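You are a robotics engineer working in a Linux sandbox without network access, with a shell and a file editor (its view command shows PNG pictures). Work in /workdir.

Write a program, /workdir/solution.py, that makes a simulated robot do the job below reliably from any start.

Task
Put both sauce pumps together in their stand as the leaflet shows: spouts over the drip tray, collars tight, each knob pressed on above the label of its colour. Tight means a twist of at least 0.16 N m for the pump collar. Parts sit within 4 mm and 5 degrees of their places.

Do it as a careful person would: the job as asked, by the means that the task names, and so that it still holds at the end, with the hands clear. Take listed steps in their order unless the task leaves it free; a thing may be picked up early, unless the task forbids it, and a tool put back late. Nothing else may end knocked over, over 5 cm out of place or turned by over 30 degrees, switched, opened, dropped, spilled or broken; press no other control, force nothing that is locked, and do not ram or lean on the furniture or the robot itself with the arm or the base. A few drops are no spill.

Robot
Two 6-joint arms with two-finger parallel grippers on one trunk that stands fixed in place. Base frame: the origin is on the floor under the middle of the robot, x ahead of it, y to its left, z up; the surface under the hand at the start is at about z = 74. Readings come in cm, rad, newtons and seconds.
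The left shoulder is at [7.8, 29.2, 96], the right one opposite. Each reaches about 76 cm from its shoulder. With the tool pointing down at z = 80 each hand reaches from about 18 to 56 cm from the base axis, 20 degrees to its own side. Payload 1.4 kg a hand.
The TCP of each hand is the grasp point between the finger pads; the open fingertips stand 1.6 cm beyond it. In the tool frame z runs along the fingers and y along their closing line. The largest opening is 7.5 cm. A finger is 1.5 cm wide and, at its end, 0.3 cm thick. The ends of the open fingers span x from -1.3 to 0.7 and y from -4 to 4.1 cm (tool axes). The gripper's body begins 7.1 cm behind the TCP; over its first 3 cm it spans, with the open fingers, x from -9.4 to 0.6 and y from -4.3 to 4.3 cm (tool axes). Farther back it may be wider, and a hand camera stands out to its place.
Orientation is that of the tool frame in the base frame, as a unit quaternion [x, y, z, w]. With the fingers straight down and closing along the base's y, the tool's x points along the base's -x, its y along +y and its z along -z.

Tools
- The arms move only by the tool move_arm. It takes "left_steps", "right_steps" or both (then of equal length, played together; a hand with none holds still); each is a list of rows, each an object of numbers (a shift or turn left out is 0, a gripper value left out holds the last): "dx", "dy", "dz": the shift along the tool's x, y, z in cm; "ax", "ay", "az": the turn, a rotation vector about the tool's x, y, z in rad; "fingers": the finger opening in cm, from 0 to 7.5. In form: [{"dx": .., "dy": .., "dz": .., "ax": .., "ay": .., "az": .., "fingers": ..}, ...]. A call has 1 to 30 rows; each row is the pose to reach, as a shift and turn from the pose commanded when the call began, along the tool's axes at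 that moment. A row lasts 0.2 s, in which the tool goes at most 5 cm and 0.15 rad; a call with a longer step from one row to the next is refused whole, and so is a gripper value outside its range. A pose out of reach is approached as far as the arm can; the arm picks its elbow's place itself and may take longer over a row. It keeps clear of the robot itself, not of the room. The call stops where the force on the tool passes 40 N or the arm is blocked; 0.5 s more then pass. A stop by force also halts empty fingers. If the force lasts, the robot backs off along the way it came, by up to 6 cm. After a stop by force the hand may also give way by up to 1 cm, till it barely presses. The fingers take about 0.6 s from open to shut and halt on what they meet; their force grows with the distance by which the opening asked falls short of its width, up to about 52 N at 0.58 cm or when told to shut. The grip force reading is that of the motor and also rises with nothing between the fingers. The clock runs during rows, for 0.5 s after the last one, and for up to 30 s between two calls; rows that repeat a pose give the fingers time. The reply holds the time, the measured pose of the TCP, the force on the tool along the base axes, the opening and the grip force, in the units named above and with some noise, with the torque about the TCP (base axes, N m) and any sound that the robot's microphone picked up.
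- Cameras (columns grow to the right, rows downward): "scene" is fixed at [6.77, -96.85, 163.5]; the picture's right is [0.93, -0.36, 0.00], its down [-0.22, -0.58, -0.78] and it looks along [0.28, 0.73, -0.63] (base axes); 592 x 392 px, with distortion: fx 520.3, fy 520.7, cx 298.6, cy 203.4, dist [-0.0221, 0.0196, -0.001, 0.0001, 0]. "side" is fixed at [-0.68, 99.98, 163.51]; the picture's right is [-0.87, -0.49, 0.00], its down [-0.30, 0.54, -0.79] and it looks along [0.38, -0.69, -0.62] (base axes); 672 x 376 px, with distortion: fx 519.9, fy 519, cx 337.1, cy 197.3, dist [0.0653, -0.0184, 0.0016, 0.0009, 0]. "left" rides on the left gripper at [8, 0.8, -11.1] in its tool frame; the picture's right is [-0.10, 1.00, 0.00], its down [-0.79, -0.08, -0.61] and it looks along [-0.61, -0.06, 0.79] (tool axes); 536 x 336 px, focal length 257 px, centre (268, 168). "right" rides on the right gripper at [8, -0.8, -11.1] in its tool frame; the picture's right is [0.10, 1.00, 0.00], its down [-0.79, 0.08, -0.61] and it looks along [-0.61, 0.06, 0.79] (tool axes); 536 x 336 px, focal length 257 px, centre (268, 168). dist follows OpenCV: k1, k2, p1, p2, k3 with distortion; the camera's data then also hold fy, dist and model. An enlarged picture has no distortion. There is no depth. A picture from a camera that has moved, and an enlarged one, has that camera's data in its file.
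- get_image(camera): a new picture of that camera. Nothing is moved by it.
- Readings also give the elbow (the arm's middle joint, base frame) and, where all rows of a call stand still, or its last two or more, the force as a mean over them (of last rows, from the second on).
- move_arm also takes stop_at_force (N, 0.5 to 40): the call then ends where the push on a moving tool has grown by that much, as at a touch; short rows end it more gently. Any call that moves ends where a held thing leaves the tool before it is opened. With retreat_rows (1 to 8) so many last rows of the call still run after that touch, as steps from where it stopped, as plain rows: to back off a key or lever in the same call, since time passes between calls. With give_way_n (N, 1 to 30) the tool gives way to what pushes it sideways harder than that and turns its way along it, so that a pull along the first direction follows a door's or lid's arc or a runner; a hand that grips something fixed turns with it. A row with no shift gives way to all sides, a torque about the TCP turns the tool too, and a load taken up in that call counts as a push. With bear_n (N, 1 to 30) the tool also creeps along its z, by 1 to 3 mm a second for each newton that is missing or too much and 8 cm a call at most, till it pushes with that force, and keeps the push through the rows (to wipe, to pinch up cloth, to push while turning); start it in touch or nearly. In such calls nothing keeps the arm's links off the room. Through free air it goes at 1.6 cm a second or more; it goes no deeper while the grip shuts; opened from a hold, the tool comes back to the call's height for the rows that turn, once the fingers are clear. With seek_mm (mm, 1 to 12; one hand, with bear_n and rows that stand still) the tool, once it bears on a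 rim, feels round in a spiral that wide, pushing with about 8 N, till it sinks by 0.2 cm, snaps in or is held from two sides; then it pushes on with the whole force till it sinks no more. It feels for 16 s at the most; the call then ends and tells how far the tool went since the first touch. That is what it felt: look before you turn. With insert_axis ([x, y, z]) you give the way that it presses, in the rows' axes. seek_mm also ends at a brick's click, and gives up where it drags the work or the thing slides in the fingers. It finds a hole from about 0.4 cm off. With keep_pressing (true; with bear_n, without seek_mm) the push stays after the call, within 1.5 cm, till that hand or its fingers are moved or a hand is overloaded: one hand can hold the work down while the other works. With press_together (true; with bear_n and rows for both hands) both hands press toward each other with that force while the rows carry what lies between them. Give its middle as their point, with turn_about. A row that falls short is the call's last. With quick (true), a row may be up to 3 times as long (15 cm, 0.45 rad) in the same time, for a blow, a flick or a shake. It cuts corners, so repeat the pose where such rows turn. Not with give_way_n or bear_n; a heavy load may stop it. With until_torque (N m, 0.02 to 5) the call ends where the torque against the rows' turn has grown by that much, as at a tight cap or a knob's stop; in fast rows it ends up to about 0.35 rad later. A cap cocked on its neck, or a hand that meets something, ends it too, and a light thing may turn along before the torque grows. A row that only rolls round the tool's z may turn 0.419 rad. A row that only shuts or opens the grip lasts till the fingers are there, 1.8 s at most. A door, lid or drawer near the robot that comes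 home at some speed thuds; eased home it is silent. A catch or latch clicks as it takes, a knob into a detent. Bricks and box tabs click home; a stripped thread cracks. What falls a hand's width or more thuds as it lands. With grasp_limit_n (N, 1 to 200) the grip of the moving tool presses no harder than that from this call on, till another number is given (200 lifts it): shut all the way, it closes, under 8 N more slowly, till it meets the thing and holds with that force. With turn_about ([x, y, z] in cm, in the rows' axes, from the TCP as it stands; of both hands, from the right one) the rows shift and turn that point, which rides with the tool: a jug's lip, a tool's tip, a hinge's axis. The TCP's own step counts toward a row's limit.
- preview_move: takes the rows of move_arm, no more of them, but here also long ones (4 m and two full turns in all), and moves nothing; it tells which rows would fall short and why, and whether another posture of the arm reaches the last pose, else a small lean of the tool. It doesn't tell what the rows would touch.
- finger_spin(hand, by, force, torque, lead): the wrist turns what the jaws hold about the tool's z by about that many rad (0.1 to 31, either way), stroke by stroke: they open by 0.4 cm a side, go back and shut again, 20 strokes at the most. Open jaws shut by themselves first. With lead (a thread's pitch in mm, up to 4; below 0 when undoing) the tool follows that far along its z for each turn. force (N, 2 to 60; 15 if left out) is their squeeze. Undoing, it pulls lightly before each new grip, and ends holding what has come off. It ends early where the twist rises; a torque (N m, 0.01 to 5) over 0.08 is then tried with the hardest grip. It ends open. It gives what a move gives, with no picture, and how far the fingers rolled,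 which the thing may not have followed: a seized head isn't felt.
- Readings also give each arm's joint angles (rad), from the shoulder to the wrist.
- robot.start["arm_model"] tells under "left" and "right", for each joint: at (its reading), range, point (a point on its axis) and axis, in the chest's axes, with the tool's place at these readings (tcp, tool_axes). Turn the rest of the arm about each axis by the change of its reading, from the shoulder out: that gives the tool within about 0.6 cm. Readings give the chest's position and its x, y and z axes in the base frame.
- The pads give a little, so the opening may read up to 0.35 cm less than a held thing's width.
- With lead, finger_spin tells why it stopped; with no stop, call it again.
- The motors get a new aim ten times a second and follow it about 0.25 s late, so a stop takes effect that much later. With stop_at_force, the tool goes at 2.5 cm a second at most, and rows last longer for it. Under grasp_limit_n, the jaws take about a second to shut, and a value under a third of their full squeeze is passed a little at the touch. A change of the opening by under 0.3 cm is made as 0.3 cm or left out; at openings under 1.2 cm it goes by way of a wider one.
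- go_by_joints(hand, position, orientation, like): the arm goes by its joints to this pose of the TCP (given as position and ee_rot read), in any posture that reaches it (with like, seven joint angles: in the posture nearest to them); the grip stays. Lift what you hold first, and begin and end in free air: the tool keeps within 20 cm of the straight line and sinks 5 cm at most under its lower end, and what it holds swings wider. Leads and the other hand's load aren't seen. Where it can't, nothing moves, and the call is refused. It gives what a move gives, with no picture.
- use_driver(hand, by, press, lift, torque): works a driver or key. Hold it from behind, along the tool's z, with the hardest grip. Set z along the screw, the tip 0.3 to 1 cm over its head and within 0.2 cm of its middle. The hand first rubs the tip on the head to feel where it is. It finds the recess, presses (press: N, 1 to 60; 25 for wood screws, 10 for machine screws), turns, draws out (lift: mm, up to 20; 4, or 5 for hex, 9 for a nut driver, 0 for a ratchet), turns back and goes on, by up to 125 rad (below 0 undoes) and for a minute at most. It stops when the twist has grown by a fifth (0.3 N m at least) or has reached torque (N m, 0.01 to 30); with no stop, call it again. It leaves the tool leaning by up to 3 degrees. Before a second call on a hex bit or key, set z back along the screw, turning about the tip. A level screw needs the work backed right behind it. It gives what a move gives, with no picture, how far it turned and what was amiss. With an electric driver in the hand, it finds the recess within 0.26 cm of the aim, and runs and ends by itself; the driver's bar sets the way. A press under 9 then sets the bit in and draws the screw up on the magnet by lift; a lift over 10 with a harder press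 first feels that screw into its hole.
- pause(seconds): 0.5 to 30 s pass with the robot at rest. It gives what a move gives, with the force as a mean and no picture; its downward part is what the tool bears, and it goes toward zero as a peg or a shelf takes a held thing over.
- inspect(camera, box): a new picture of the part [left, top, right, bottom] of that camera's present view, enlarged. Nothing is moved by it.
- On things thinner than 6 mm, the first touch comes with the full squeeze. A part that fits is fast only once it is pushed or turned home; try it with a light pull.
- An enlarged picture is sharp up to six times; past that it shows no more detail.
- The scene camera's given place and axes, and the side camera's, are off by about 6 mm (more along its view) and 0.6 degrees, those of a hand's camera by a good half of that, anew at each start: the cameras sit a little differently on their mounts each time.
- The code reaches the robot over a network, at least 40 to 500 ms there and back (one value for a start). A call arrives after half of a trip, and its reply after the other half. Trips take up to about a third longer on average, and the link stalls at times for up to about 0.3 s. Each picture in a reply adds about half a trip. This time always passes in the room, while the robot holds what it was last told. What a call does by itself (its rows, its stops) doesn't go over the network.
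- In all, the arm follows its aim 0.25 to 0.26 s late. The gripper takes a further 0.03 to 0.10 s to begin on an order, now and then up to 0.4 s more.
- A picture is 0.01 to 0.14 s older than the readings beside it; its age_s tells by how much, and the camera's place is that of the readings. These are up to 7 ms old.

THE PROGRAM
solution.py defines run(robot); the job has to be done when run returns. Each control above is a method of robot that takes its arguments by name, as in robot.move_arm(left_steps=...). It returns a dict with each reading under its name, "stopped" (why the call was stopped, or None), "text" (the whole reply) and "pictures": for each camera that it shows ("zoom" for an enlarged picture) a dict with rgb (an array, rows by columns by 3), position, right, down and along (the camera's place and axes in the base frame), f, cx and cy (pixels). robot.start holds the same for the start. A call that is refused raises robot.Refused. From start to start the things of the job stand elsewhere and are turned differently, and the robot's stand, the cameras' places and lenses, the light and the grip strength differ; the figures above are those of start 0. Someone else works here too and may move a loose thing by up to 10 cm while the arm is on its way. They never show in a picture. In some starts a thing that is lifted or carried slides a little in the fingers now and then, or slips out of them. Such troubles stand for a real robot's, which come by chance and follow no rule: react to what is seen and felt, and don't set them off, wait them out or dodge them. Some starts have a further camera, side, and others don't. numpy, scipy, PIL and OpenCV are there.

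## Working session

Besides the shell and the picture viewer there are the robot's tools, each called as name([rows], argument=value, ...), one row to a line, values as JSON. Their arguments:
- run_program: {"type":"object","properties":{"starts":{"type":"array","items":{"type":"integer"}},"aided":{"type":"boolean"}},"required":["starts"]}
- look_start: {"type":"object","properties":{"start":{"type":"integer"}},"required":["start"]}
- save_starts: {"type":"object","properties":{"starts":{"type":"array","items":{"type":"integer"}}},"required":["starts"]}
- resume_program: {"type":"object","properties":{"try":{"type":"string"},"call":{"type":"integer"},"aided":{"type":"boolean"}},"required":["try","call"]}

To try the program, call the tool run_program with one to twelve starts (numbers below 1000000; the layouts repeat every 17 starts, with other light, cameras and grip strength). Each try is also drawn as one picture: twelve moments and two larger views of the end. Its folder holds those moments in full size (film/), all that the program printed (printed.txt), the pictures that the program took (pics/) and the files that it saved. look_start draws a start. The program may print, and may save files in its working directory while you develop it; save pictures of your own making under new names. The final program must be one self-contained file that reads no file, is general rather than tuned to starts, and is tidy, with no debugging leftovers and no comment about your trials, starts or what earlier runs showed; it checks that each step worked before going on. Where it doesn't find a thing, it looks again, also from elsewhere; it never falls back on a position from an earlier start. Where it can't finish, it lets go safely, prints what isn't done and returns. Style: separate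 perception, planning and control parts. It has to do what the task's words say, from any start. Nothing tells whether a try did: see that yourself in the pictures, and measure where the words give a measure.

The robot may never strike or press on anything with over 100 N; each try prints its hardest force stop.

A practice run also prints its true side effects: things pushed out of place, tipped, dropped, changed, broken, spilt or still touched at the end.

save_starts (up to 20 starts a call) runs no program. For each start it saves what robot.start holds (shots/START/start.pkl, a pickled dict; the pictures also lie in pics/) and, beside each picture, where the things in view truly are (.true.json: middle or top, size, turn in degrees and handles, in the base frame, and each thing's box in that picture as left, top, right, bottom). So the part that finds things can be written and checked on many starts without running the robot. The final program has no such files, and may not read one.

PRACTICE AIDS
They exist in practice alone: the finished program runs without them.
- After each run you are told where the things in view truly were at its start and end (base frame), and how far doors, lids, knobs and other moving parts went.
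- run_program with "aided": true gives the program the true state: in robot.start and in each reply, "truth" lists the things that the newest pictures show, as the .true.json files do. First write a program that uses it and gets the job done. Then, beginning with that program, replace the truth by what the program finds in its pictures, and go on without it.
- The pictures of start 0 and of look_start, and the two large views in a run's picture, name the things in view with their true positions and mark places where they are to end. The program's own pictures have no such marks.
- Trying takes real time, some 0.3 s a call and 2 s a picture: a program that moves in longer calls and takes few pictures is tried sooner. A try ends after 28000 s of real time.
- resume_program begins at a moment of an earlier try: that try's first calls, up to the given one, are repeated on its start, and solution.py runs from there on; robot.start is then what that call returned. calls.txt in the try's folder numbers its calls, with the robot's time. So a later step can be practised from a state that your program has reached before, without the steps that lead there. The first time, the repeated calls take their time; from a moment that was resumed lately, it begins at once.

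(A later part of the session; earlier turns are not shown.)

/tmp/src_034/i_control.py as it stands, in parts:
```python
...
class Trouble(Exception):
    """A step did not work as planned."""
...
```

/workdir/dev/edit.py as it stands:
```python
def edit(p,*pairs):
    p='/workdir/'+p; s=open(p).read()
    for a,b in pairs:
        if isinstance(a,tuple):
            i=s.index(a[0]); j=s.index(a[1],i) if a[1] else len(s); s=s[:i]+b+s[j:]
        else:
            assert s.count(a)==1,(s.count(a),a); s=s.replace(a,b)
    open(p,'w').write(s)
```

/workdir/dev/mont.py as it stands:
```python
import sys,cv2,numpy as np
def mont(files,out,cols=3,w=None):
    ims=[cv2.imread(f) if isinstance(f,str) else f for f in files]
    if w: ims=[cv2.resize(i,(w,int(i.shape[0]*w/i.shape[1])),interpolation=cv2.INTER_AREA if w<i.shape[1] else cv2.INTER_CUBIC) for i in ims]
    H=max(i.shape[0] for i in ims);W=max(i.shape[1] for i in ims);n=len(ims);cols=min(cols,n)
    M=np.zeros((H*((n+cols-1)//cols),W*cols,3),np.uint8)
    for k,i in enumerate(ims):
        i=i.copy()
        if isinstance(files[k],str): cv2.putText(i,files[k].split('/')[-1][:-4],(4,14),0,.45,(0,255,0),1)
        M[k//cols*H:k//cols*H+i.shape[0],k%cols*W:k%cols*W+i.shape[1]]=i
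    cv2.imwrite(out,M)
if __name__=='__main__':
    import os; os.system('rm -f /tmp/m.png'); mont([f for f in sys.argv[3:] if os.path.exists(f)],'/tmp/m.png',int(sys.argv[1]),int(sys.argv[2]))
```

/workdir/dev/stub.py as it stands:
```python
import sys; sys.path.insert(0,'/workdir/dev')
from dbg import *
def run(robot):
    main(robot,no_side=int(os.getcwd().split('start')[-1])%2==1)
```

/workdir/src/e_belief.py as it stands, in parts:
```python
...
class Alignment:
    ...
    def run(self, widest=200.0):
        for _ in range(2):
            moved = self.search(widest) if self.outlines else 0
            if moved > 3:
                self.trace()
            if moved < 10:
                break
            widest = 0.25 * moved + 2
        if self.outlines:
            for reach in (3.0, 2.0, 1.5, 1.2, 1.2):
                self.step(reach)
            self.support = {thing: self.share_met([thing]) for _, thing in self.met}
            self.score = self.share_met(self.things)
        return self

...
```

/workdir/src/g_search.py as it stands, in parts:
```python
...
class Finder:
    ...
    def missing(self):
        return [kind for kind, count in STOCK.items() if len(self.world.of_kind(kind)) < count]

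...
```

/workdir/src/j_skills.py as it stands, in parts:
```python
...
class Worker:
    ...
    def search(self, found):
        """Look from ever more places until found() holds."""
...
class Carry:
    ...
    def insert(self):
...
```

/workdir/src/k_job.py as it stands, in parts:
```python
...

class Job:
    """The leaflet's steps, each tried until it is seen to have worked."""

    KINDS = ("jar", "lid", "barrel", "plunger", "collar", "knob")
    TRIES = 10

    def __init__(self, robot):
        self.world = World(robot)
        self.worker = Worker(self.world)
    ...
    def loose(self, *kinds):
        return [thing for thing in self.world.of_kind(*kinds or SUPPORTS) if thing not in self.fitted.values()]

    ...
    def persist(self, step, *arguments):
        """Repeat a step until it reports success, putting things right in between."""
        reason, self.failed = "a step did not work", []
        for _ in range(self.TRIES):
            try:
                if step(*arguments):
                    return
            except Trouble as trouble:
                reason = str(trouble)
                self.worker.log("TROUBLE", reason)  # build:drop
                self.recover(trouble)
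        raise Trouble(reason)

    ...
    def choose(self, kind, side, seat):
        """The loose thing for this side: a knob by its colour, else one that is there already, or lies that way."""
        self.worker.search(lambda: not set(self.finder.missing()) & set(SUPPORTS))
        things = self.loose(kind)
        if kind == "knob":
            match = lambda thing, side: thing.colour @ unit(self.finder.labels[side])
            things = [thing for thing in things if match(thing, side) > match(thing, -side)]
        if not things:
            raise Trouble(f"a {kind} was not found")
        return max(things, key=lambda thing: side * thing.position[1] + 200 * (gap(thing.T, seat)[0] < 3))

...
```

run_program(starts=[24,41,42,43], aided=true)

```text
start 24: the program ran to its end; ended at 1480 s after 2069 calls; force stops 0; side effects: none; picture: runs/035_start24/film.png
truly, at the start (base frame, cm): sauce jar middle [61.5, 20.7, 78.0], turned 69.0 degrees; pump lid middle [70.9, 36.5, 76.8], turned 87.0 degrees; pump barrel middle [52.1, 37.3, 79.0], turned -26.0 degrees; pump plunger middle [45.5, 31.2, 81.1], turned -90.0 degrees; sauce jar middle [59.6, -17.1, 78.0], turned 164.0 degrees; pump lid middle [59.8, -32.4, 76.8], turned -105.0 degrees; pump barrel middle [52.7, 30.7, 79.0], turned 172.0 degrees; pump plunger middle [45.5, 20.2, 81.1], turned -90.0 degrees; drip tray middle [39.7, 3.5, 74.9], turned -82.0 degrees; pump collar middle [49.0, -19.9, 75.4], turned -129.0 degrees; red pump knob middle [38.6, -36.3, 75.5], turned -161.0 degrees; pump collar middle [37.9, -17.8, 75.4], turned 7.0 degrees; yellow pump knob middle [45.4, -28.6, 75.5], turned -73.0 degrees; pizza box right lid wing middle [40.9, 69.7, 74.1], turned to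 0.0 degrees (shut 90.0, open 0.0); herb dip pot middle [54.5, 47.5, 75.1], turned -80.0 degrees; pizza box lid flap middle [51.5, 58.9, 74.1], turned to 0.0 degrees (shut 90.0, open 0.0)
truly, at the end (base frame, cm): sauce jar middle [61.5, 20.7, 78.0], turned 69.0 degrees; pump lid middle [70.9, 36.5, 76.8], turned 87.0 degrees; pump barrel middle [51.1, 37.0, 79.0], turned -23.0 degrees; pump plunger middle [48.8, 33.7, 81.9], turned -88.0 degrees; sauce jar middle [59.6, -17.1, 78.0], turned 164.0 degrees; pump lid middle [59.8, -32.4, 76.8], turned -105.0 degrees; pump barrel middle [52.7, 30.7, 79.0], turned 172.0 degrees; pump plunger middle [45.5, 20.2, 81.1], turned -90.0 degrees; drip tray middle [39.7, 3.5, 74.9], turned -82.0 degrees; pump collar middle [49.0, -19.9, 75.4], turned -129.0 degrees; red pump knob middle [38.6, -36.3, 75.5], turned -161.0 degrees; pump collar middle [37.9, -17.8, 75.4], turned 7.0 degrees; yellow pump knob middle [45.4, -28.6, 75.5], turned -73.0 degrees; herb dip pot middle [54.5, 47.5, 75.1], turned -80.0 degrees; pizza box lid flap middle [51.5, 58.9, 74.1], turned to 0.0 degrees (shut 90.0, open 0.0)
truly, parts that move: pizza box right lid wing turns from 90 (shut) to 0 (open) degrees: 0 at the start, 0 to 0 on the way, 0 at the end; pizza box lid flap turns from 90 (shut) to 0 (open) degrees: 0 at the start, 0 to 0 on the way, 0 at the end
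righted barrel 88
445 TROUBLE not found
783 TROUBLE not found
1109 TROUBLE not found
1428 TROUBLE not found
1760 TROUBLE not found
EXIT WATCHDOG 2068

start 41: the program ran to its end; ended at 1598 s after 1512 calls; force stops 0; side effects: none; picture: runs/035_start41/film.png
truly, at the start (base frame, cm): sauce jar middle [61.5, 20.7, 78.0], turned 69.0 degrees; pump lid middle [70.9, 36.5, 76.8], turned 87.0 degrees; pump barrel middle [52.1, 37.3, 79.0], turned -26.0 degrees; pump plunger middle [45.5, 31.2, 81.1], turned -90.0 degrees; sauce jar middle [59.6, -17.1, 78.0], turned 164.0 degrees; pump lid middle [59.8, -32.4, 76.8], turned -105.0 degrees; pump barrel middle [52.7, 30.7, 79.0], turned 172.0 degrees; pump plunger middle [45.5, 20.2, 81.1], turned -90.0 degrees; drip tray middle [39.7, 3.5, 74.9], turned -82.0 degrees; pump collar middle [49.0, -19.9, 75.4], turned -129.0 degrees; red pump knob middle [38.6, -36.3, 75.5], turned -161.0 degrees; pump collar middle [37.9, -17.8, 75.4], turned 7.0 degrees; yellow pump knob middle [45.4, -28.6, 75.5], turned -73.0 degrees; pizza box right lid wing middle [40.9, 69.7, 74.1], turned to 0.0 degrees (shut 90.0, open 0.0); herb dip pot middle [54.5, 47.5, 75.1], turned -80.0 degrees; pizza box lid flap middle [51.5, 58.9, 74.1], turned to 0.0 degrees (shut 90.0, open 0.0)
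truly, at the end (base frame, cm): sauce jar middle [61.5, 20.7, 78.0], turned 69.0 degrees; pump lid middle [71.0, 36.5, 76.8], turned 86.0 degrees; pump barrel middle [43.5, -11.6, 79.0], turned -69.0 degrees; pump plunger middle [51.9, 25.8, 80.7], turned -97.0 degrees; sauce jar middle [59.6, -17.1, 78.0], turned 164.0 degrees; pump lid middle [57.7, -33.3, 75.5], turned 100.0 degrees; pump barrel middle [55.4, 30.0, 75.5], turned 108.0 degrees; pump plunger middle [45.5, 20.2, 81.1], turned -90.0 degrees; drip tray middle [39.7, 3.5, 74.9], turned -82.0 degrees; pump collar middle [49.0, -19.9, 75.4], turned -129.0 degrees; red pump knob middle [55.5, -26.2, 75.5], turned -41.0 degrees; pump collar middle [47.6, -35.8, 75.4], turned 88.0 degrees; yellow pump knob middle [44.5, -28.6, 75.5], turned -77.0 degrees; herb dip pot middle [54.5, 47.5, 75.1], turned -80.0 degrees; pizza box lid flap middle [51.5, 58.9, 74.1], turned to 0.0 degrees (shut 90.0, open 0.0)
truly, parts that move: pizza box right lid wing turns from 90 (shut) to 0 (open) degrees: 0 at the start, 0 to 0 on the way, 0 at the end; pizza box lid flap turns from 90 (shut) to 0 (open) degrees: 0 at the start, 0 to 0 on the way, 0 at the end
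86 TROUBLE the barrel is not where it was
righted barrel 155
righted plunger 185
314 TROUBLE the knob is in the way and can't be moved
315 TROUBLE the knob is in the way and can't be moved
316 TROUBLE the knob is in the way and can't be moved
317 TROUBLE the knob is in the way and can't be moved
318 TROUBLE the knob is in the way and can't be moved
319 TROUBLE the knob is in the way and can't be moved
320 TROUBLE the knob is in the way and can't be moved
321 TROUBLE the knob is in the way and can't be moved
322 TROUBLE the knob is in the way and can't be moved
323 TROUBLE the knob is in the way and can't be moved
FAILED knob the knob is in the way and can't be moved 323
righted collar 415
541 TROUBLE not found
648 TROUBLE not found
752 TROUBLE not found
859 TROUBLE not found
971 TROUBLE not found
1081 TROUBLE not found
1185 TROUBLE not found
1295 TROUBLE not found
1405 TROUBLE not found
1512 TROUBLE not found
FAILED lid not found 1512
DONE 1512 1213 478

start 42: the program ran to its end; ended at 359 s after 306 calls; force stops 0; side effects: none; picture: runs/035_start42/film.png
truly, at the start (base frame, cm): sauce jar middle [55.2, 19.0, 78.0], turned 162.0 degrees; pump lid middle [55.9, 33.8, 76.8], turned -85.0 degrees; pump barrel middle [40.6, 48.2, 79.0], turned 7.0 degrees; pump plunger middle [40.5, 31.2, 81.1], turned -90.0 degrees; sauce jar middle [60.1, -16.7, 78.0], turned 40.0 degrees; pump lid middle [55.3, -31.3, 76.8], turned -87.0 degrees; pump barrel middle [31.1, 21.8, 79.0], turned 127.0 degrees; pump plunger middle [40.5, 20.2, 81.1], turned -90.0 degrees; drip tray middle [35.0, -12.3, 74.9], turned -91.0 degrees; pump collar middle [47.1, -14.0, 75.4], turned 54.0 degrees; red pump knob middle [40.5, -35.2, 75.5], turned 90.0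 degrees; pump collar middle [33.4, -36.2, 75.4], turned 9.0 degrees; yellow pump knob middle [43.1, -21.9, 75.5], turned 91.0 degrees; herb dip pot middle [49.5, 47.5, 75.1], turned -80.0 degrees
truly, at the end (base frame, cm): sauce jar middle [55.2, 19.0, 78.0], turned 162.0 degrees; pump lid middle [55.9, 33.8, 76.8], turned -85.0 degrees; pump barrel middle [40.6, 48.2, 79.0], turned 7.0 degrees; pump plunger middle [40.5, 31.2, 81.1], turned -90.0 degrees; sauce jar middle [60.1, -16.7, 78.0], turned 40.0 degrees; pump lid middle [54.8, -31.3, 76.8], turned -87.0 degrees; pump barrel middle [30.6, 21.7, 79.0], turned 122.0 degrees; pump plunger middle [48.5, 27.3, 80.7], turned -81.0 degrees; drip tray middle [35.0, -12.3, 74.9], turned -91.0 degrees; pump collar middle [47.1, -14.0, 75.4], turned 54.0 degrees; red pump knob middle [41.7, -34.0, 75.5], turned 9.0 degrees; pump collar middle [31.8, -36.5, 75.4], turned 6.0 degrees; yellow pump knob middle [43.1, -21.9, 75.5], turned 91.0 degrees; herb dip pot middle [49.5, 47.5, 75.1], turned -80.0 degrees; pizza box lid flap middle [46.5, 58.9, 74.1], turned to 0.0 degrees (shut 90.0, open 0.0); chilli dip pot middle [60.5, 47.5, 75.1], turned -105.0 degrees
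truly, parts that move: pizza box lid flap turns from 90 (shut) to 0 (open) degrees: 0 at the start, 0 to 0 on the way, 0 at the end; pizza box right lid wing turns from 90 (shut) to 0 (open) degrees: 0 at the start, 0 to 0 on the way, 0 at the end
righted barrel 82
righted plunger 151
righted knob 227
righted collar 272
righted lid 306
DONE 306 252 82

start 43: the program ran to its end; ended at 2230 s after 1926 calls; force stops 0; side effects: none; picture: runs/035_start43/film.png
truly, at the start (base frame, cm): sauce jar middle [51.8, 19.5, 78.0], turned 86.0 degrees; pump lid middle [54.4, 35.3, 76.8], turned -72.0 degrees; pump barrel middle [32.0, 47.0, 79.0], turned 94.0 degrees; pump plunger middle [40.5, 31.2, 81.1], turned -90.0 degrees; sauce jar middle [58.4, -16.5, 78.0], turned -93.0 degrees; pump lid middle [62.8, -29.8, 76.8], turned -90.0 degrees; pump barrel middle [75.3, 34.2, 79.0], turned 15.0 degrees; pump plunger middle [40.5, 20.2, 81.1], turned -90.0 degrees; drip tray middle [35.8, 3.4, 74.9], turned 86.0 degrees; pump collar middle [44.6, -17.0, 75.4], turned 81.0 degrees; red pump knob middle [39.9, -24.0, 75.5], turned -111.0 degrees; pump collar middle [47.2, -29.1, 75.4], turned -55.0 degrees; yellow pump knob middle [33.8, -11.6, 75.5], turned 170.0 degrees; herb dip pot middle [49.5, 47.5, 75.1], turned -80.0 degrees; chilli dip pot middle [60.5, 47.5, 75.1], turned -105.0 degrees
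truly, at the end (base frame, cm): sauce jar middle [52.5, 18.7, 78.0], turned 88.0 degrees; pump lid middle [54.4, 35.3, 76.8], turned -72.0 degrees; pump barrel middle [48.5, 25.5, 75.5], turned -59.0 degrees; pump plunger middle [40.5, 31.2, 81.1], turned -90.0 degrees; sauce jar middle [58.4, -16.5, 78.0], turned -93.0 degrees; pump lid middle [62.8, -29.8, 76.8], turned -90.0 degrees; pump barrel middle [75.3, 34.2, 79.0], turned 15.0 degrees; pump plunger middle [48.5, 10.5, 79.4], turned 160.0 degrees; drip tray middle [35.8, 3.4, 74.9], turned 86.0 degrees; pump collar middle [44.6, -17.0, 75.4], turned 81.0 degrees; red pump knob middle [39.9, -24.0, 75.5], turned -111.0 degrees; pump collar middle [47.2, -29.1, 75.4], turned -55.0 degrees; yellow pump knob middle [33.8, -11.6, 75.5], turned 170.0 degrees; herb dip pot middle [49.5, 47.5, 75.1], turned -80.0 degrees; sauce pump leaflet middle [77.5, 3.1, 87.3], turned -85.0 degrees; chilli dip pot middle [60.5, 47.5, 75.1], turned -105.0 degrees
truly, parts that move: pizza box lid flap turns from 90 (shut) to 0 (open) degrees: 0 at the start, 0 to 0 on the way, 0 at the end; pizza box right lid wing turns from 90 (shut) to 0 (open) degrees: 0 at the start, 0 to 0 on the way, 0 at the end
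275 TROUBLE not found
322 TROUBLE the barrel is in the way and can't be moved
323 TROUBLE the barrel is in the way and can't be moved
324 TROUBLE the barrel is in the way and can't be moved
325 TROUBLE the barrel is in the way and can't be moved
326 TROUBLE the barrel is in the way and can't be moved
327 TROUBLE the barrel is in the way and can't be moved
328 TROUBLE the barrel is in the way and can't be moved
329 TROUBLE the barrel is in the way and can't be moved
330 TROUBLE the barrel is in the way and can't be moved
FAILED barrel the barrel is in the way and can't be moved 330
584 TROUBLE not found
816 TROUBLE not found
1052 TROUBLE not found
1296 TROUBLE not found
1545 TROUBLE not found
1792 TROUBLE not found
EXIT WATCHDOG 1926
```

```bash
cd /workdir; for s in 42 41; do echo == $s; grep -E "DROP|NOW|MOVE|FOUND|released" runs/035_start$s/log.txt | awk -F'[][]' '$2>40' | cut -c1-150 | sed 's/(.pump [a-z]*., //g' | head -42; done
```

```text
== 42
[53] DROP barrel [30.7 21.7 77.6]
[68]    FOUND barrel [30.8 21.4 74. ] tilt 0 0.98 0.84 0.84
[82] NOW barrel [30.8 21.5 74. ] tilt 0 [[30.6, 21.7, 82.6], 1), [40.6, 48.2, 79.0], 0), [30.6, 21.7, 
[82] MOVE plunger [41. 20. 74.] 0 tilt 0 cost 2.5 left p 50 h -10 -30 to [57.  1. 73.] 0 t70
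[95] DROP plunger [40.3 20.2 78. ]
[110]    FOUND plunger [40.6 20.1 74.4] tilt 0 0.82 0.91 0.91
[122] NOW plunger [40.6 20.1 74.4] tilt 0 [[40.3, 20.3, 84.6], 1), [40.5, 31.2, 81.1], 0), [40.4, 2
[122] MOVE plunger [41. 20. 74.] 0 tilt 0 cost 2.2 left p 38 h -10 0 to [48. 27. 74.] 0 t98
[150]    released [0.66 0.14 0.01] [0.06 0.02 9.75]
[151] NOW plunger [48.7 27.1 74. ] tilt 0 [[40.4, 20.2, 81.1], 0), [40.2, 20.3, 84.7], 1), [48.2, 2
[151] MOVE knob [ 41. -35.  74.] 0 tilt 0 cost 2.2 right p 38 h -10 50 to [34.  8. 74.] 0 t125
[167] DROP knob [ 40.4 -35.4  77.8]
[189]    FOUND knob [ 40.2 -35.   74.9] tilt 61 0.75 0.86 0.86
[193]    FOUND knob [ 40.3 -35.1  75.2] tilt 62 0.72 0.85 0.85
[194] NOW knob [ 40.1 -35.1  74.9] tilt 61 [('red pump knob', [40.5, -35.2, 75.5], 0), ('red pump knob', [40.2, -35.2, 79.3], 0), ('red pump knob', [3
[194] MOVE knob [ 40. -35.  75.] 174 tilt 61 cost 2.9 right p -39 h 4 -90 to [ 42. -34.  74.] 0 t155
[226]    released [-0.01 -0.1  -0.02] [-0.09  0.03 79.51]
[227] NOW knob [ 42.  -34.6  74. ] tilt 0 [('red pump knob', [40.5, -35.2, 75.5], 0), ('red pump knob', [40.2, -35.2, 79.3], 0), ('red pump knob', [38
[227] MOVE collar [ 34. -36.  74.] 0 tilt 0 cost 2.5 right p 34 h -60 50 to [34.  8. 74.] 0 t185
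[246] DROP collar [ 33.3 -36.3  77.8]
[260]    FOUND collar [ 32.  -36.7  74. ] tilt 0 0.93 0.90 0.90
[263]    FOUND collar [ 32.  -36.7  76.5] tilt 179 0.90 0.64 0.64
[272] NOW collar [ 32.  -36.7  74. ] tilt 0 [[33.3, -36.2, 75.4], 0), [33.1, -36.1, 79.2], 1), [47.1, 
[272] MOVE lid [ 57. -31.  74.] 3 tilt 0 cost 2.3 right p 38 h -7 50 to [34.  6. 74.] 60 t227
[286] DROP lid [ 56.6 -31.5  76.8]
[301]    FOUND lid [ 56.9 -31.3  74. ] tilt 0 0.96 0.80 0.80
[306] NOW lid [ 56.9 -31.3  74. ] tilt 0 [[54.5, -31.3, 79.5], 2), [55.9, 33.8, 76.8], 0), [54.8, -31.3, 76.8],
== 41
[52] DROP barrel [56.  30.7 87. ]
[62]    FOUND barrel [50.4 28.7 75.3] tilt 88 0.73 0.73 0.73
[75] NOW barrel [50.4 28.7 75.3] tilt 88 [[52.0, 37.3, 79.1], 0), [51.5, 37.1, 82.0], 1), [56.1, 31.2,
[75] MOVE barrel [50. 29. 75.] 11 tilt 88 cost 11.3 left p 99 h 1 90 to [36. 15. 75.] 90 t73
[97]    FOUND barrel [56.3 33.7 75.3] tilt 80 0.66 0.73 0.73
[107] NOW barrel [56.3 33.7 75.3] tilt 80 [[52.0, 37.3, 79.1], 0), [51.5, 37.1, 82.0], 1), [56.1, 31.2
[107] MOVE barrel [56. 34. 75.] 18 tilt 80 cost 3.1 left p 123 h 8 0 to [34. 45. 75.] 0 t107
[130]    released [-0.04  0.14  0.02] [-0.24  0.52  9.96]
[131] NOW barrel [34.  45.1 75.3] tilt 88 [[52.0, 37.3, 79.1], 0), [51.5, 37.1, 82.0], 1), [56.1, 31.2
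[131] MOVE barrel [34. 45. 75.] 10 tilt 88 cost 3.0 left p 75 h 10 -40 to [ 44. -12.  74.] 0 t126
[154]    released [0.06 0.1  0.  ] [  0.01  -0.04 -39.87]
[155] NOW barrel [ 43.6 -11.9  74. ] tilt 0 [[52.0, 37.3, 79.1], 0), [51.5, 37.1, 82.0], 1), [56.1, 31
[155] MOVE plunger [46. 31. 74.] 0 tilt 0 cost 3.0 left p 58 h 0 -30 to [62.  1. 83.] 0 t148
[168] DROP plunger [51.8 25.4 83.1]
[178]    FOUND plunger [45.3 21.  76.4] tilt 1 0.84 0.68 0.68
[181]    FOUND plunger [51.9 25.6 74.2] tilt 0 0.83 0.78 0.78
[181]    FOUND plunger [51.6 26.2 75.3] tilt 0 0.71 0.68 0.68
[185] NOW plunger [51.9 25.6 74. ] tilt 0 [[45.5, 31.3, 81.1], 0), [45.3, 31.3, 84.7], 0), [51.8, 2
[185] MOVE knob [ 39. -37.  74.] 0 tilt 0 cost 3.1 right p 50 h -50 30 to [62.  1. 83.] 0 t169
[200] DROP knob [ 48.9 -28.9  84.4]
[303]    FOUND knob [ 55.4 -26.2  77.4] tilt 156 0.76 0.85 0.85
[314] NOW knob [ 55.4 -26.2  77.4] tilt 155 [('red pump knob', [38.5, -36.3, 75.5], 0), ('red pump knob', [38.3, -36.3, 79.2], 0), ('red pump knob', [
[315] NOW knob [ 55.4 -26.2  77.4] tilt 155 [('red pump knob', [38.5, -36.3, 75.5], 0), ('red pump knob', [38.3, -36.3, 79.2], 0), ('red pump knob', [
[316] NOW knob [ 55.4 -26.2  77.4] tilt 155 [('red pump knob', [38.5, -36.3, 75.5], 0), ('red pump knob', [38.3, -36.3, 79.2], 0), ('red pump knob', [
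[317] NOW knob [ 55.4 -26.2  77.4] tilt 155 [('red pump knob', [38.5, -36.3, 75.5], 0), ('red pump knob', [38.3, -36.3, 79.2], 0), ('red pump knob', [
[318] NOW knob [ 55.4 -26.2  77.4] tilt 155 [('red pump knob', [38.5, -36.3, 75.5], 0), ('red pump knob', [38.3, -36.3, 79.2], 0), ('red pump knob', [
[319] NOW knob [ 55.4 -26.2  77.4] tilt 155 [('red pump knob', [38.5, -36.3, 75.5], 0), ('red pump knob', [38.3, -36.3, 79.2], 0), ('red pump knob', [
[320] NOW knob [ 55.4 -26.2  77.4] tilt 155 [('red pump knob', [38.5, -36.3, 75.5], 0), ('red pump knob', [38.3, -36.3, 79.2], 0), ('red pump knob', [
[321] NOW knob [ 55.4 -26.2  77.4] tilt 155 [('red pump knob', [38.5, -36.3, 75.5], 0), ('red pump knob', [38.3, -36.3, 79.2], 0), ('red pump knob', [
[322] NOW knob [ 55.4 -26.2  77.4] tilt 155 [('red pump knob', [38.5, -36.3, 75.5], 0), ('red pump knob', [38.3, -36.3, 79.2], 0), ('red pump knob', [
[323] NOW knob [ 55.4 -26.2  77.4] tilt 155 [('red pump knob', [38.5, -36.3, 75.5], 0), ('red pump knob', [38.3, -36.3, 79.2], 0), ('red pump knob', [
[323] MOVE collar [ 38. -18.  74.] 0 tilt 0 cost 3.3 left p 46 h -20 -30 to [62.  1. 83.] 0 t281
[338] DROP collar [ 43.6 -14.9  85.7]
[356]    FOUND collar [ 39.2 -30.   76.8] tilt 180 0.85 0.80 0.80
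[363] NOW collar [ 39.2 -29.9  76.8] tilt 180 [[37.9, -17.7, 75.4], 0), [37.7, -17.3, 78.1], 1), [43.4
[363] MOVE collar [ 39. -30.  77.] 72 tilt 180 cost 3.0 right p -129 h 32 -90 to [ 38. -36.  76.] 90 t319
[387]    released [ 0.12 -0.12 -0.04] [   0.74    1.28 -140.47]
[388] NOW collar [ 37.6 -35.9  76.2] tilt 90 [[37.9, -17.7, 75.4], 0), [37.7, -17.3, 78.1], 1), [43.4,
[388] MOVE collar [ 38. -36.  76.] -52 tilt 90 cost 3.7 right p 51 h 78 10 to [ 48. -36.  74.] 0 t342
[414]    released [-0.06 -0.18 -0.01] [   0.03    0.02 -120.02]
[415] NOW collar [ 47.9 -36.2  74. ] tilt 0 [[37.9, -17.7, 75.4], 0), [37.7, -17.3, 78.1], 1), [43.4, 
[415] MOVE lid [ 62. -33.  74.] -14 tilt 0 cost 6.3 right p 46 h 16 30 to [62.  1. 83.] 0 t370
```

```bash
cd /workdir; for s in 24 43; do echo == $s; grep -E "DROP|NOW|MOVE|FOUND|released" runs/035_start$s/log.txt | awk -F'[][]' '$2>40' | cut -c1-150| sed 's/(.pump [a-z]*., //g' | head -12; done; grep -E " no  " runs/035_start43/log.txt | awk -F'[][]' '$2>40' | head -24; python3 dev/mont.py 2 800 $(for s in 24 41 43; do ls runs/035_start$s/film/*.png | tail -2; done); ls runs/035_start24/film | tail -4
```

```text
== 24
[56] DROP barrel [51.  37.1 77.1]
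[71]    FOUND barrel [51.  37.2 74. ] tilt 0 0.92 0.75 0.75
[88] NOW barrel [51.  37.2 74. ] tilt 0 [[51.2, 37.0, 82.0], 2), [51.1, 37.0, 79.0], 0), [52.7, 30.7, 
[88] MOVE plunger [45. 31. 74.] 0 tilt 0 cost 2.6 left p 50 h 0 -30 to [62.  2. 73.] 0 t78
[103] DROP plunger [45.  31.3 77.8]
== 43
[41] MOVE barrel [32. 47. 74.] 0 tilt 0 cost 2.9 left p 50 h 70 -30 to [56.  2. 83.] 0 t39
[53] DROP barrel [49.8 29.5 84.4]
[312]    FOUND barrel [52.7 28.2 75.3] tilt 88 0.59 0.80 0.80
[322] NOW barrel [52.7 28.2 75.3] tilt 88 [[32.0, 47.0, 79.1], 0), [31.4, 46.8, 82.4], 1), [50.3, 29.6
[323] NOW barrel [52.7 28.2 75.3] tilt 88 [[32.0, 47.0, 79.1], 0), [31.4, 46.8, 82.4], 1), [50.3, 29.6
[324] NOW barrel [52.7 28.2 75.3] tilt 88 [[32.0, 47.0, 79.1], 0), [31.4, 46.8, 82.4], 1), [50.3, 29.6
[325] NOW barrel [52.7 28.2 75.3] tilt 88 [[32.0, 47.0, 79.1], 0), [31.4, 46.8, 82.4], 1), [50.3, 29.6
[326] NOW barrel [52.7 28.2 75.3] tilt 88 [[32.0, 47.0, 79.1], 0), [31.4, 46.8, 82.4], 1), [50.3, 29.6
[327] NOW barrel [52.7 28.2 75.3] tilt 88 [[32.0, 47.0, 79.1], 0), [31.4, 46.8, 82.4], 1), [50.3, 29.6
[328] NOW barrel [52.7 28.2 75.3] tilt 88 [[32.0, 47.0, 79.1], 0), [31.4, 46.8, 82.4], 1), [50.3, 29.6
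[329] NOW barrel [52.7 28.2 75.3] tilt 88 [[32.0, 47.0, 79.1], 0), [31.4, 46.8, 82.4], 1), [50.3, 29.6
[330] NOW barrel [52.7 28.2 75.3] tilt 88 [[32.0, 47.0, 79.1], 0), [31.4, 46.8, 82.4], 1), [50.3, 29.6
[60]    no    barrel [58.5  0.6 82.4] tilt 25 1.00 0.40 0.40
[63]    no    barrel [59.4 27.5 75.3] tilt 87 0.57 0.32 0.32
[66]    no    barrel [60.  29.2 78. ] tilt 87 0.53 0.00 0.00
[68]    no    barrel [53.6 57.4 75.3] tilt 87 0.53 0.00 0.00
[72]    no    barrel [40.4 25.5 74. ] tilt 0 0.67 0.00 0.00
[75]    no    barrel [33.9 29.  78.7] tilt 87 0.65 0.30 0.30
[77]    no    barrel [38.6 43.3 75.3] tilt 87 0.64 0.36 0.36
[80]    no    barrel [58.  11.7 79.6] tilt 11 0.64 0.43 0.43
[83]    no    barrel [42.1 30.8 77.4] tilt 1 0.63 0.38 0.38
[87]    no    barrel [57.9 21.7 82. ] tilt 0 0.60 0.00 0.00
[90]    no    barrel [43.9 17.9 82.1] tilt 0 0.57 0.33 0.33
[93]    no    barrel [ 63.4 -27.2  76.4] tilt 87 0.56 0.00 0.00
[96]    no    barrel [86.1  8.  73.8] tilt 7 0.56 0.38 0.38
[96]    no    barrel [ 64.9 -28.8  76.4] tilt 87 0.54 0.00 0.00
[100]    no    barrel [59.5 27.3 75.5] tilt 85 0.66 0.36 0.36
[103]    no    barrel [55.4 20.8 84.2] tilt 91 0.61 0.30 0.30
[106]    no    barrel [63.1  3.3 75.3] tilt 87 0.59 0.47 0.18
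[110]    no    barrel [59.6 27.5 75.3] tilt 84 0.62 0.35 0.33
[113]    no    barrel [62.8  2.9 75.3] tilt 87 0.58 0.33 0.21
[116]    no    barrel [56.5 19.6 83.8] tilt 86 0.58 0.31 0.31
[119]    no    barrel [45.   0.2 76.4] tilt 90 0.51 0.32 0.32
[124]    no    barrel [51.1 31.2 75.3] tilt 87 0.64 0.00 0.00
[124]    no    barrel [48.2 32.9 77.2] tilt 94 0.64 0.32 0.32
[127]    no    barrel [47.3 36.9 76.8] tilt 90 0.61 0.31 0.31
08_834s.png
09_1025s.png
10_1263s.png
11_1480s.png
```

```bash
cd /workdir; python3 dev/mont.py 2 800 $(for s in 24 41 43; do ls runs/035_start$s/film/*.png | tail -1; done); python3 -c "
from PIL import Image; print(Image.open('/tmp/m.png').size, Image.open('runs/035_start24/film/11_1480s.png').size)"; ls runs/035_start43/pics | wc -l; du -sh runs; df -h /workdir | tail -1
```

```text
(1600, 1000) (640, 400)
3500
5.7G	runs
/dev/vda        252G  8.5G   73G  11% /
```

View /tmp/m.png

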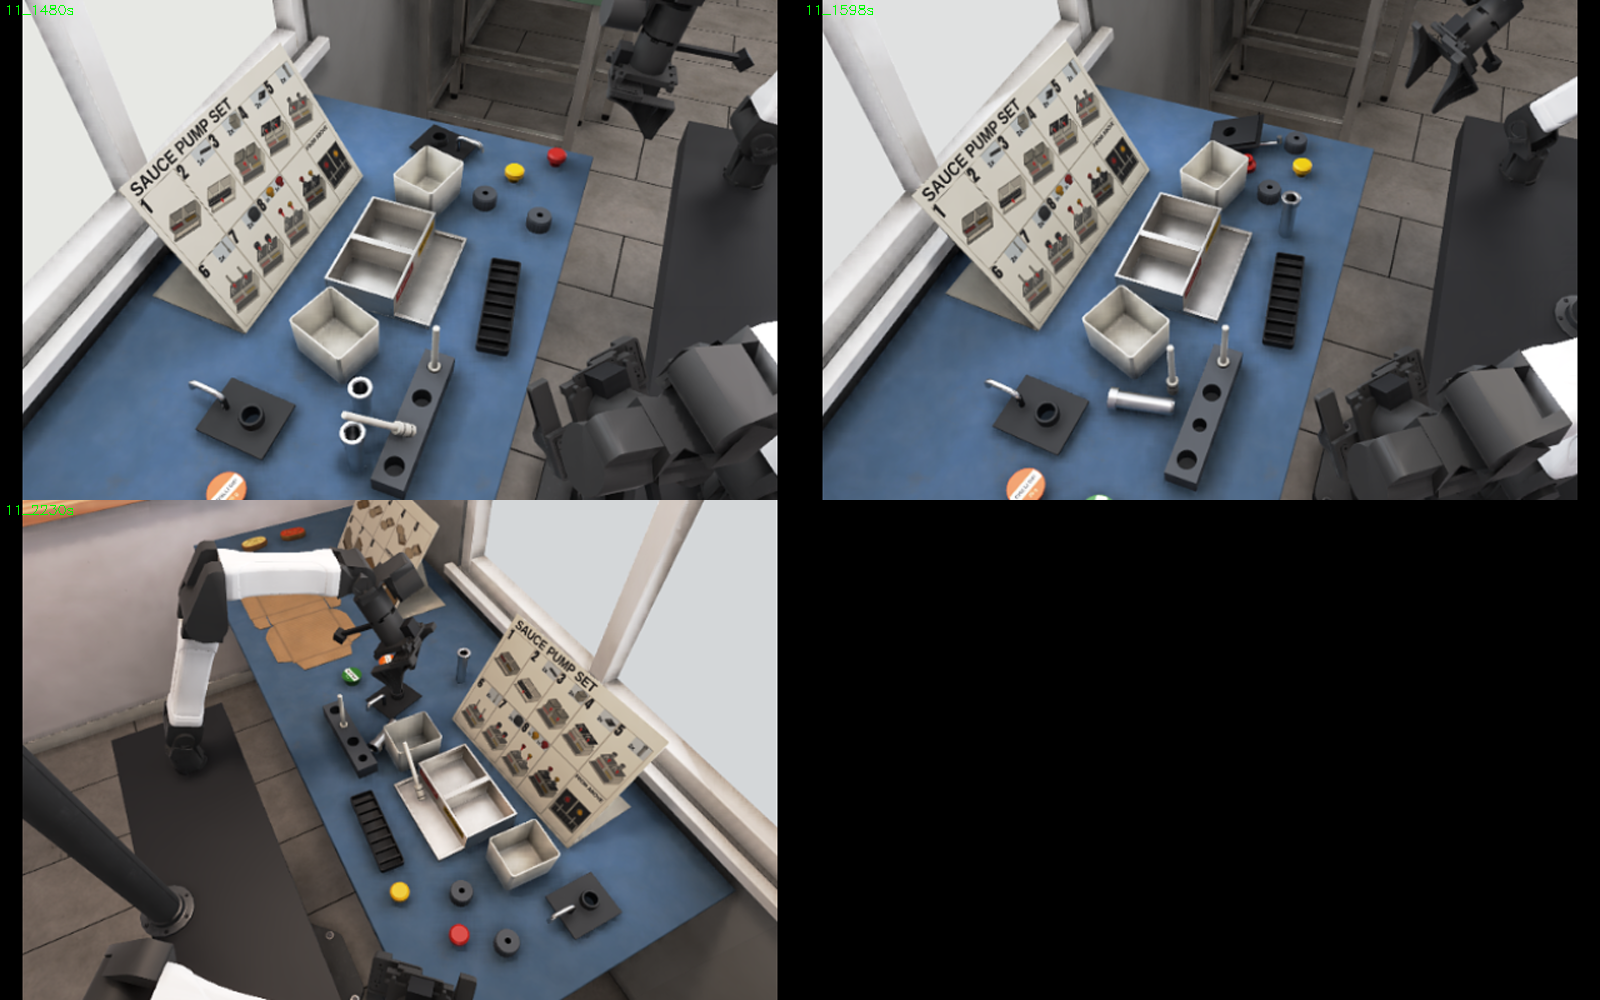

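```bash
cd /workdir; rm -rf runs/035_start*/pics runs/02*/pics runs/034*/pics; python3 - <<'E'
import sys; sys.path.insert(0,'dev')
from edit import edit
edit('src/k_job.py',
('''        self.worker.search(lambda: not set(self.finder.missing()) & set(SUPPORTS))
        things = self.loose(kind)
''','''        for _ in range(2):
            self.worker.search(lambda: not self.finder.strays and kind not in self.finder.missing())
        for stray in self.finder.strays:
            raise Stuck(f"a {stray.kind} has got lost")
        things = self.loose(kind)
'''),
('raise Trouble(f"a {kind} was not found")','raise Stuck(f"a {kind} was not found")'),
('''class Job:''','''class Stuck(Trouble):
    """Another try would not help."""


class Job:'''),
('''            except Trouble as trouble:
                reason = str(trouble)
''','''            except Stuck:
                raise
            except Trouble as trouble:
                reason = str(trouble)
'''))
E
cp dev/stub.py solution.py
```

```text
(no output)
```

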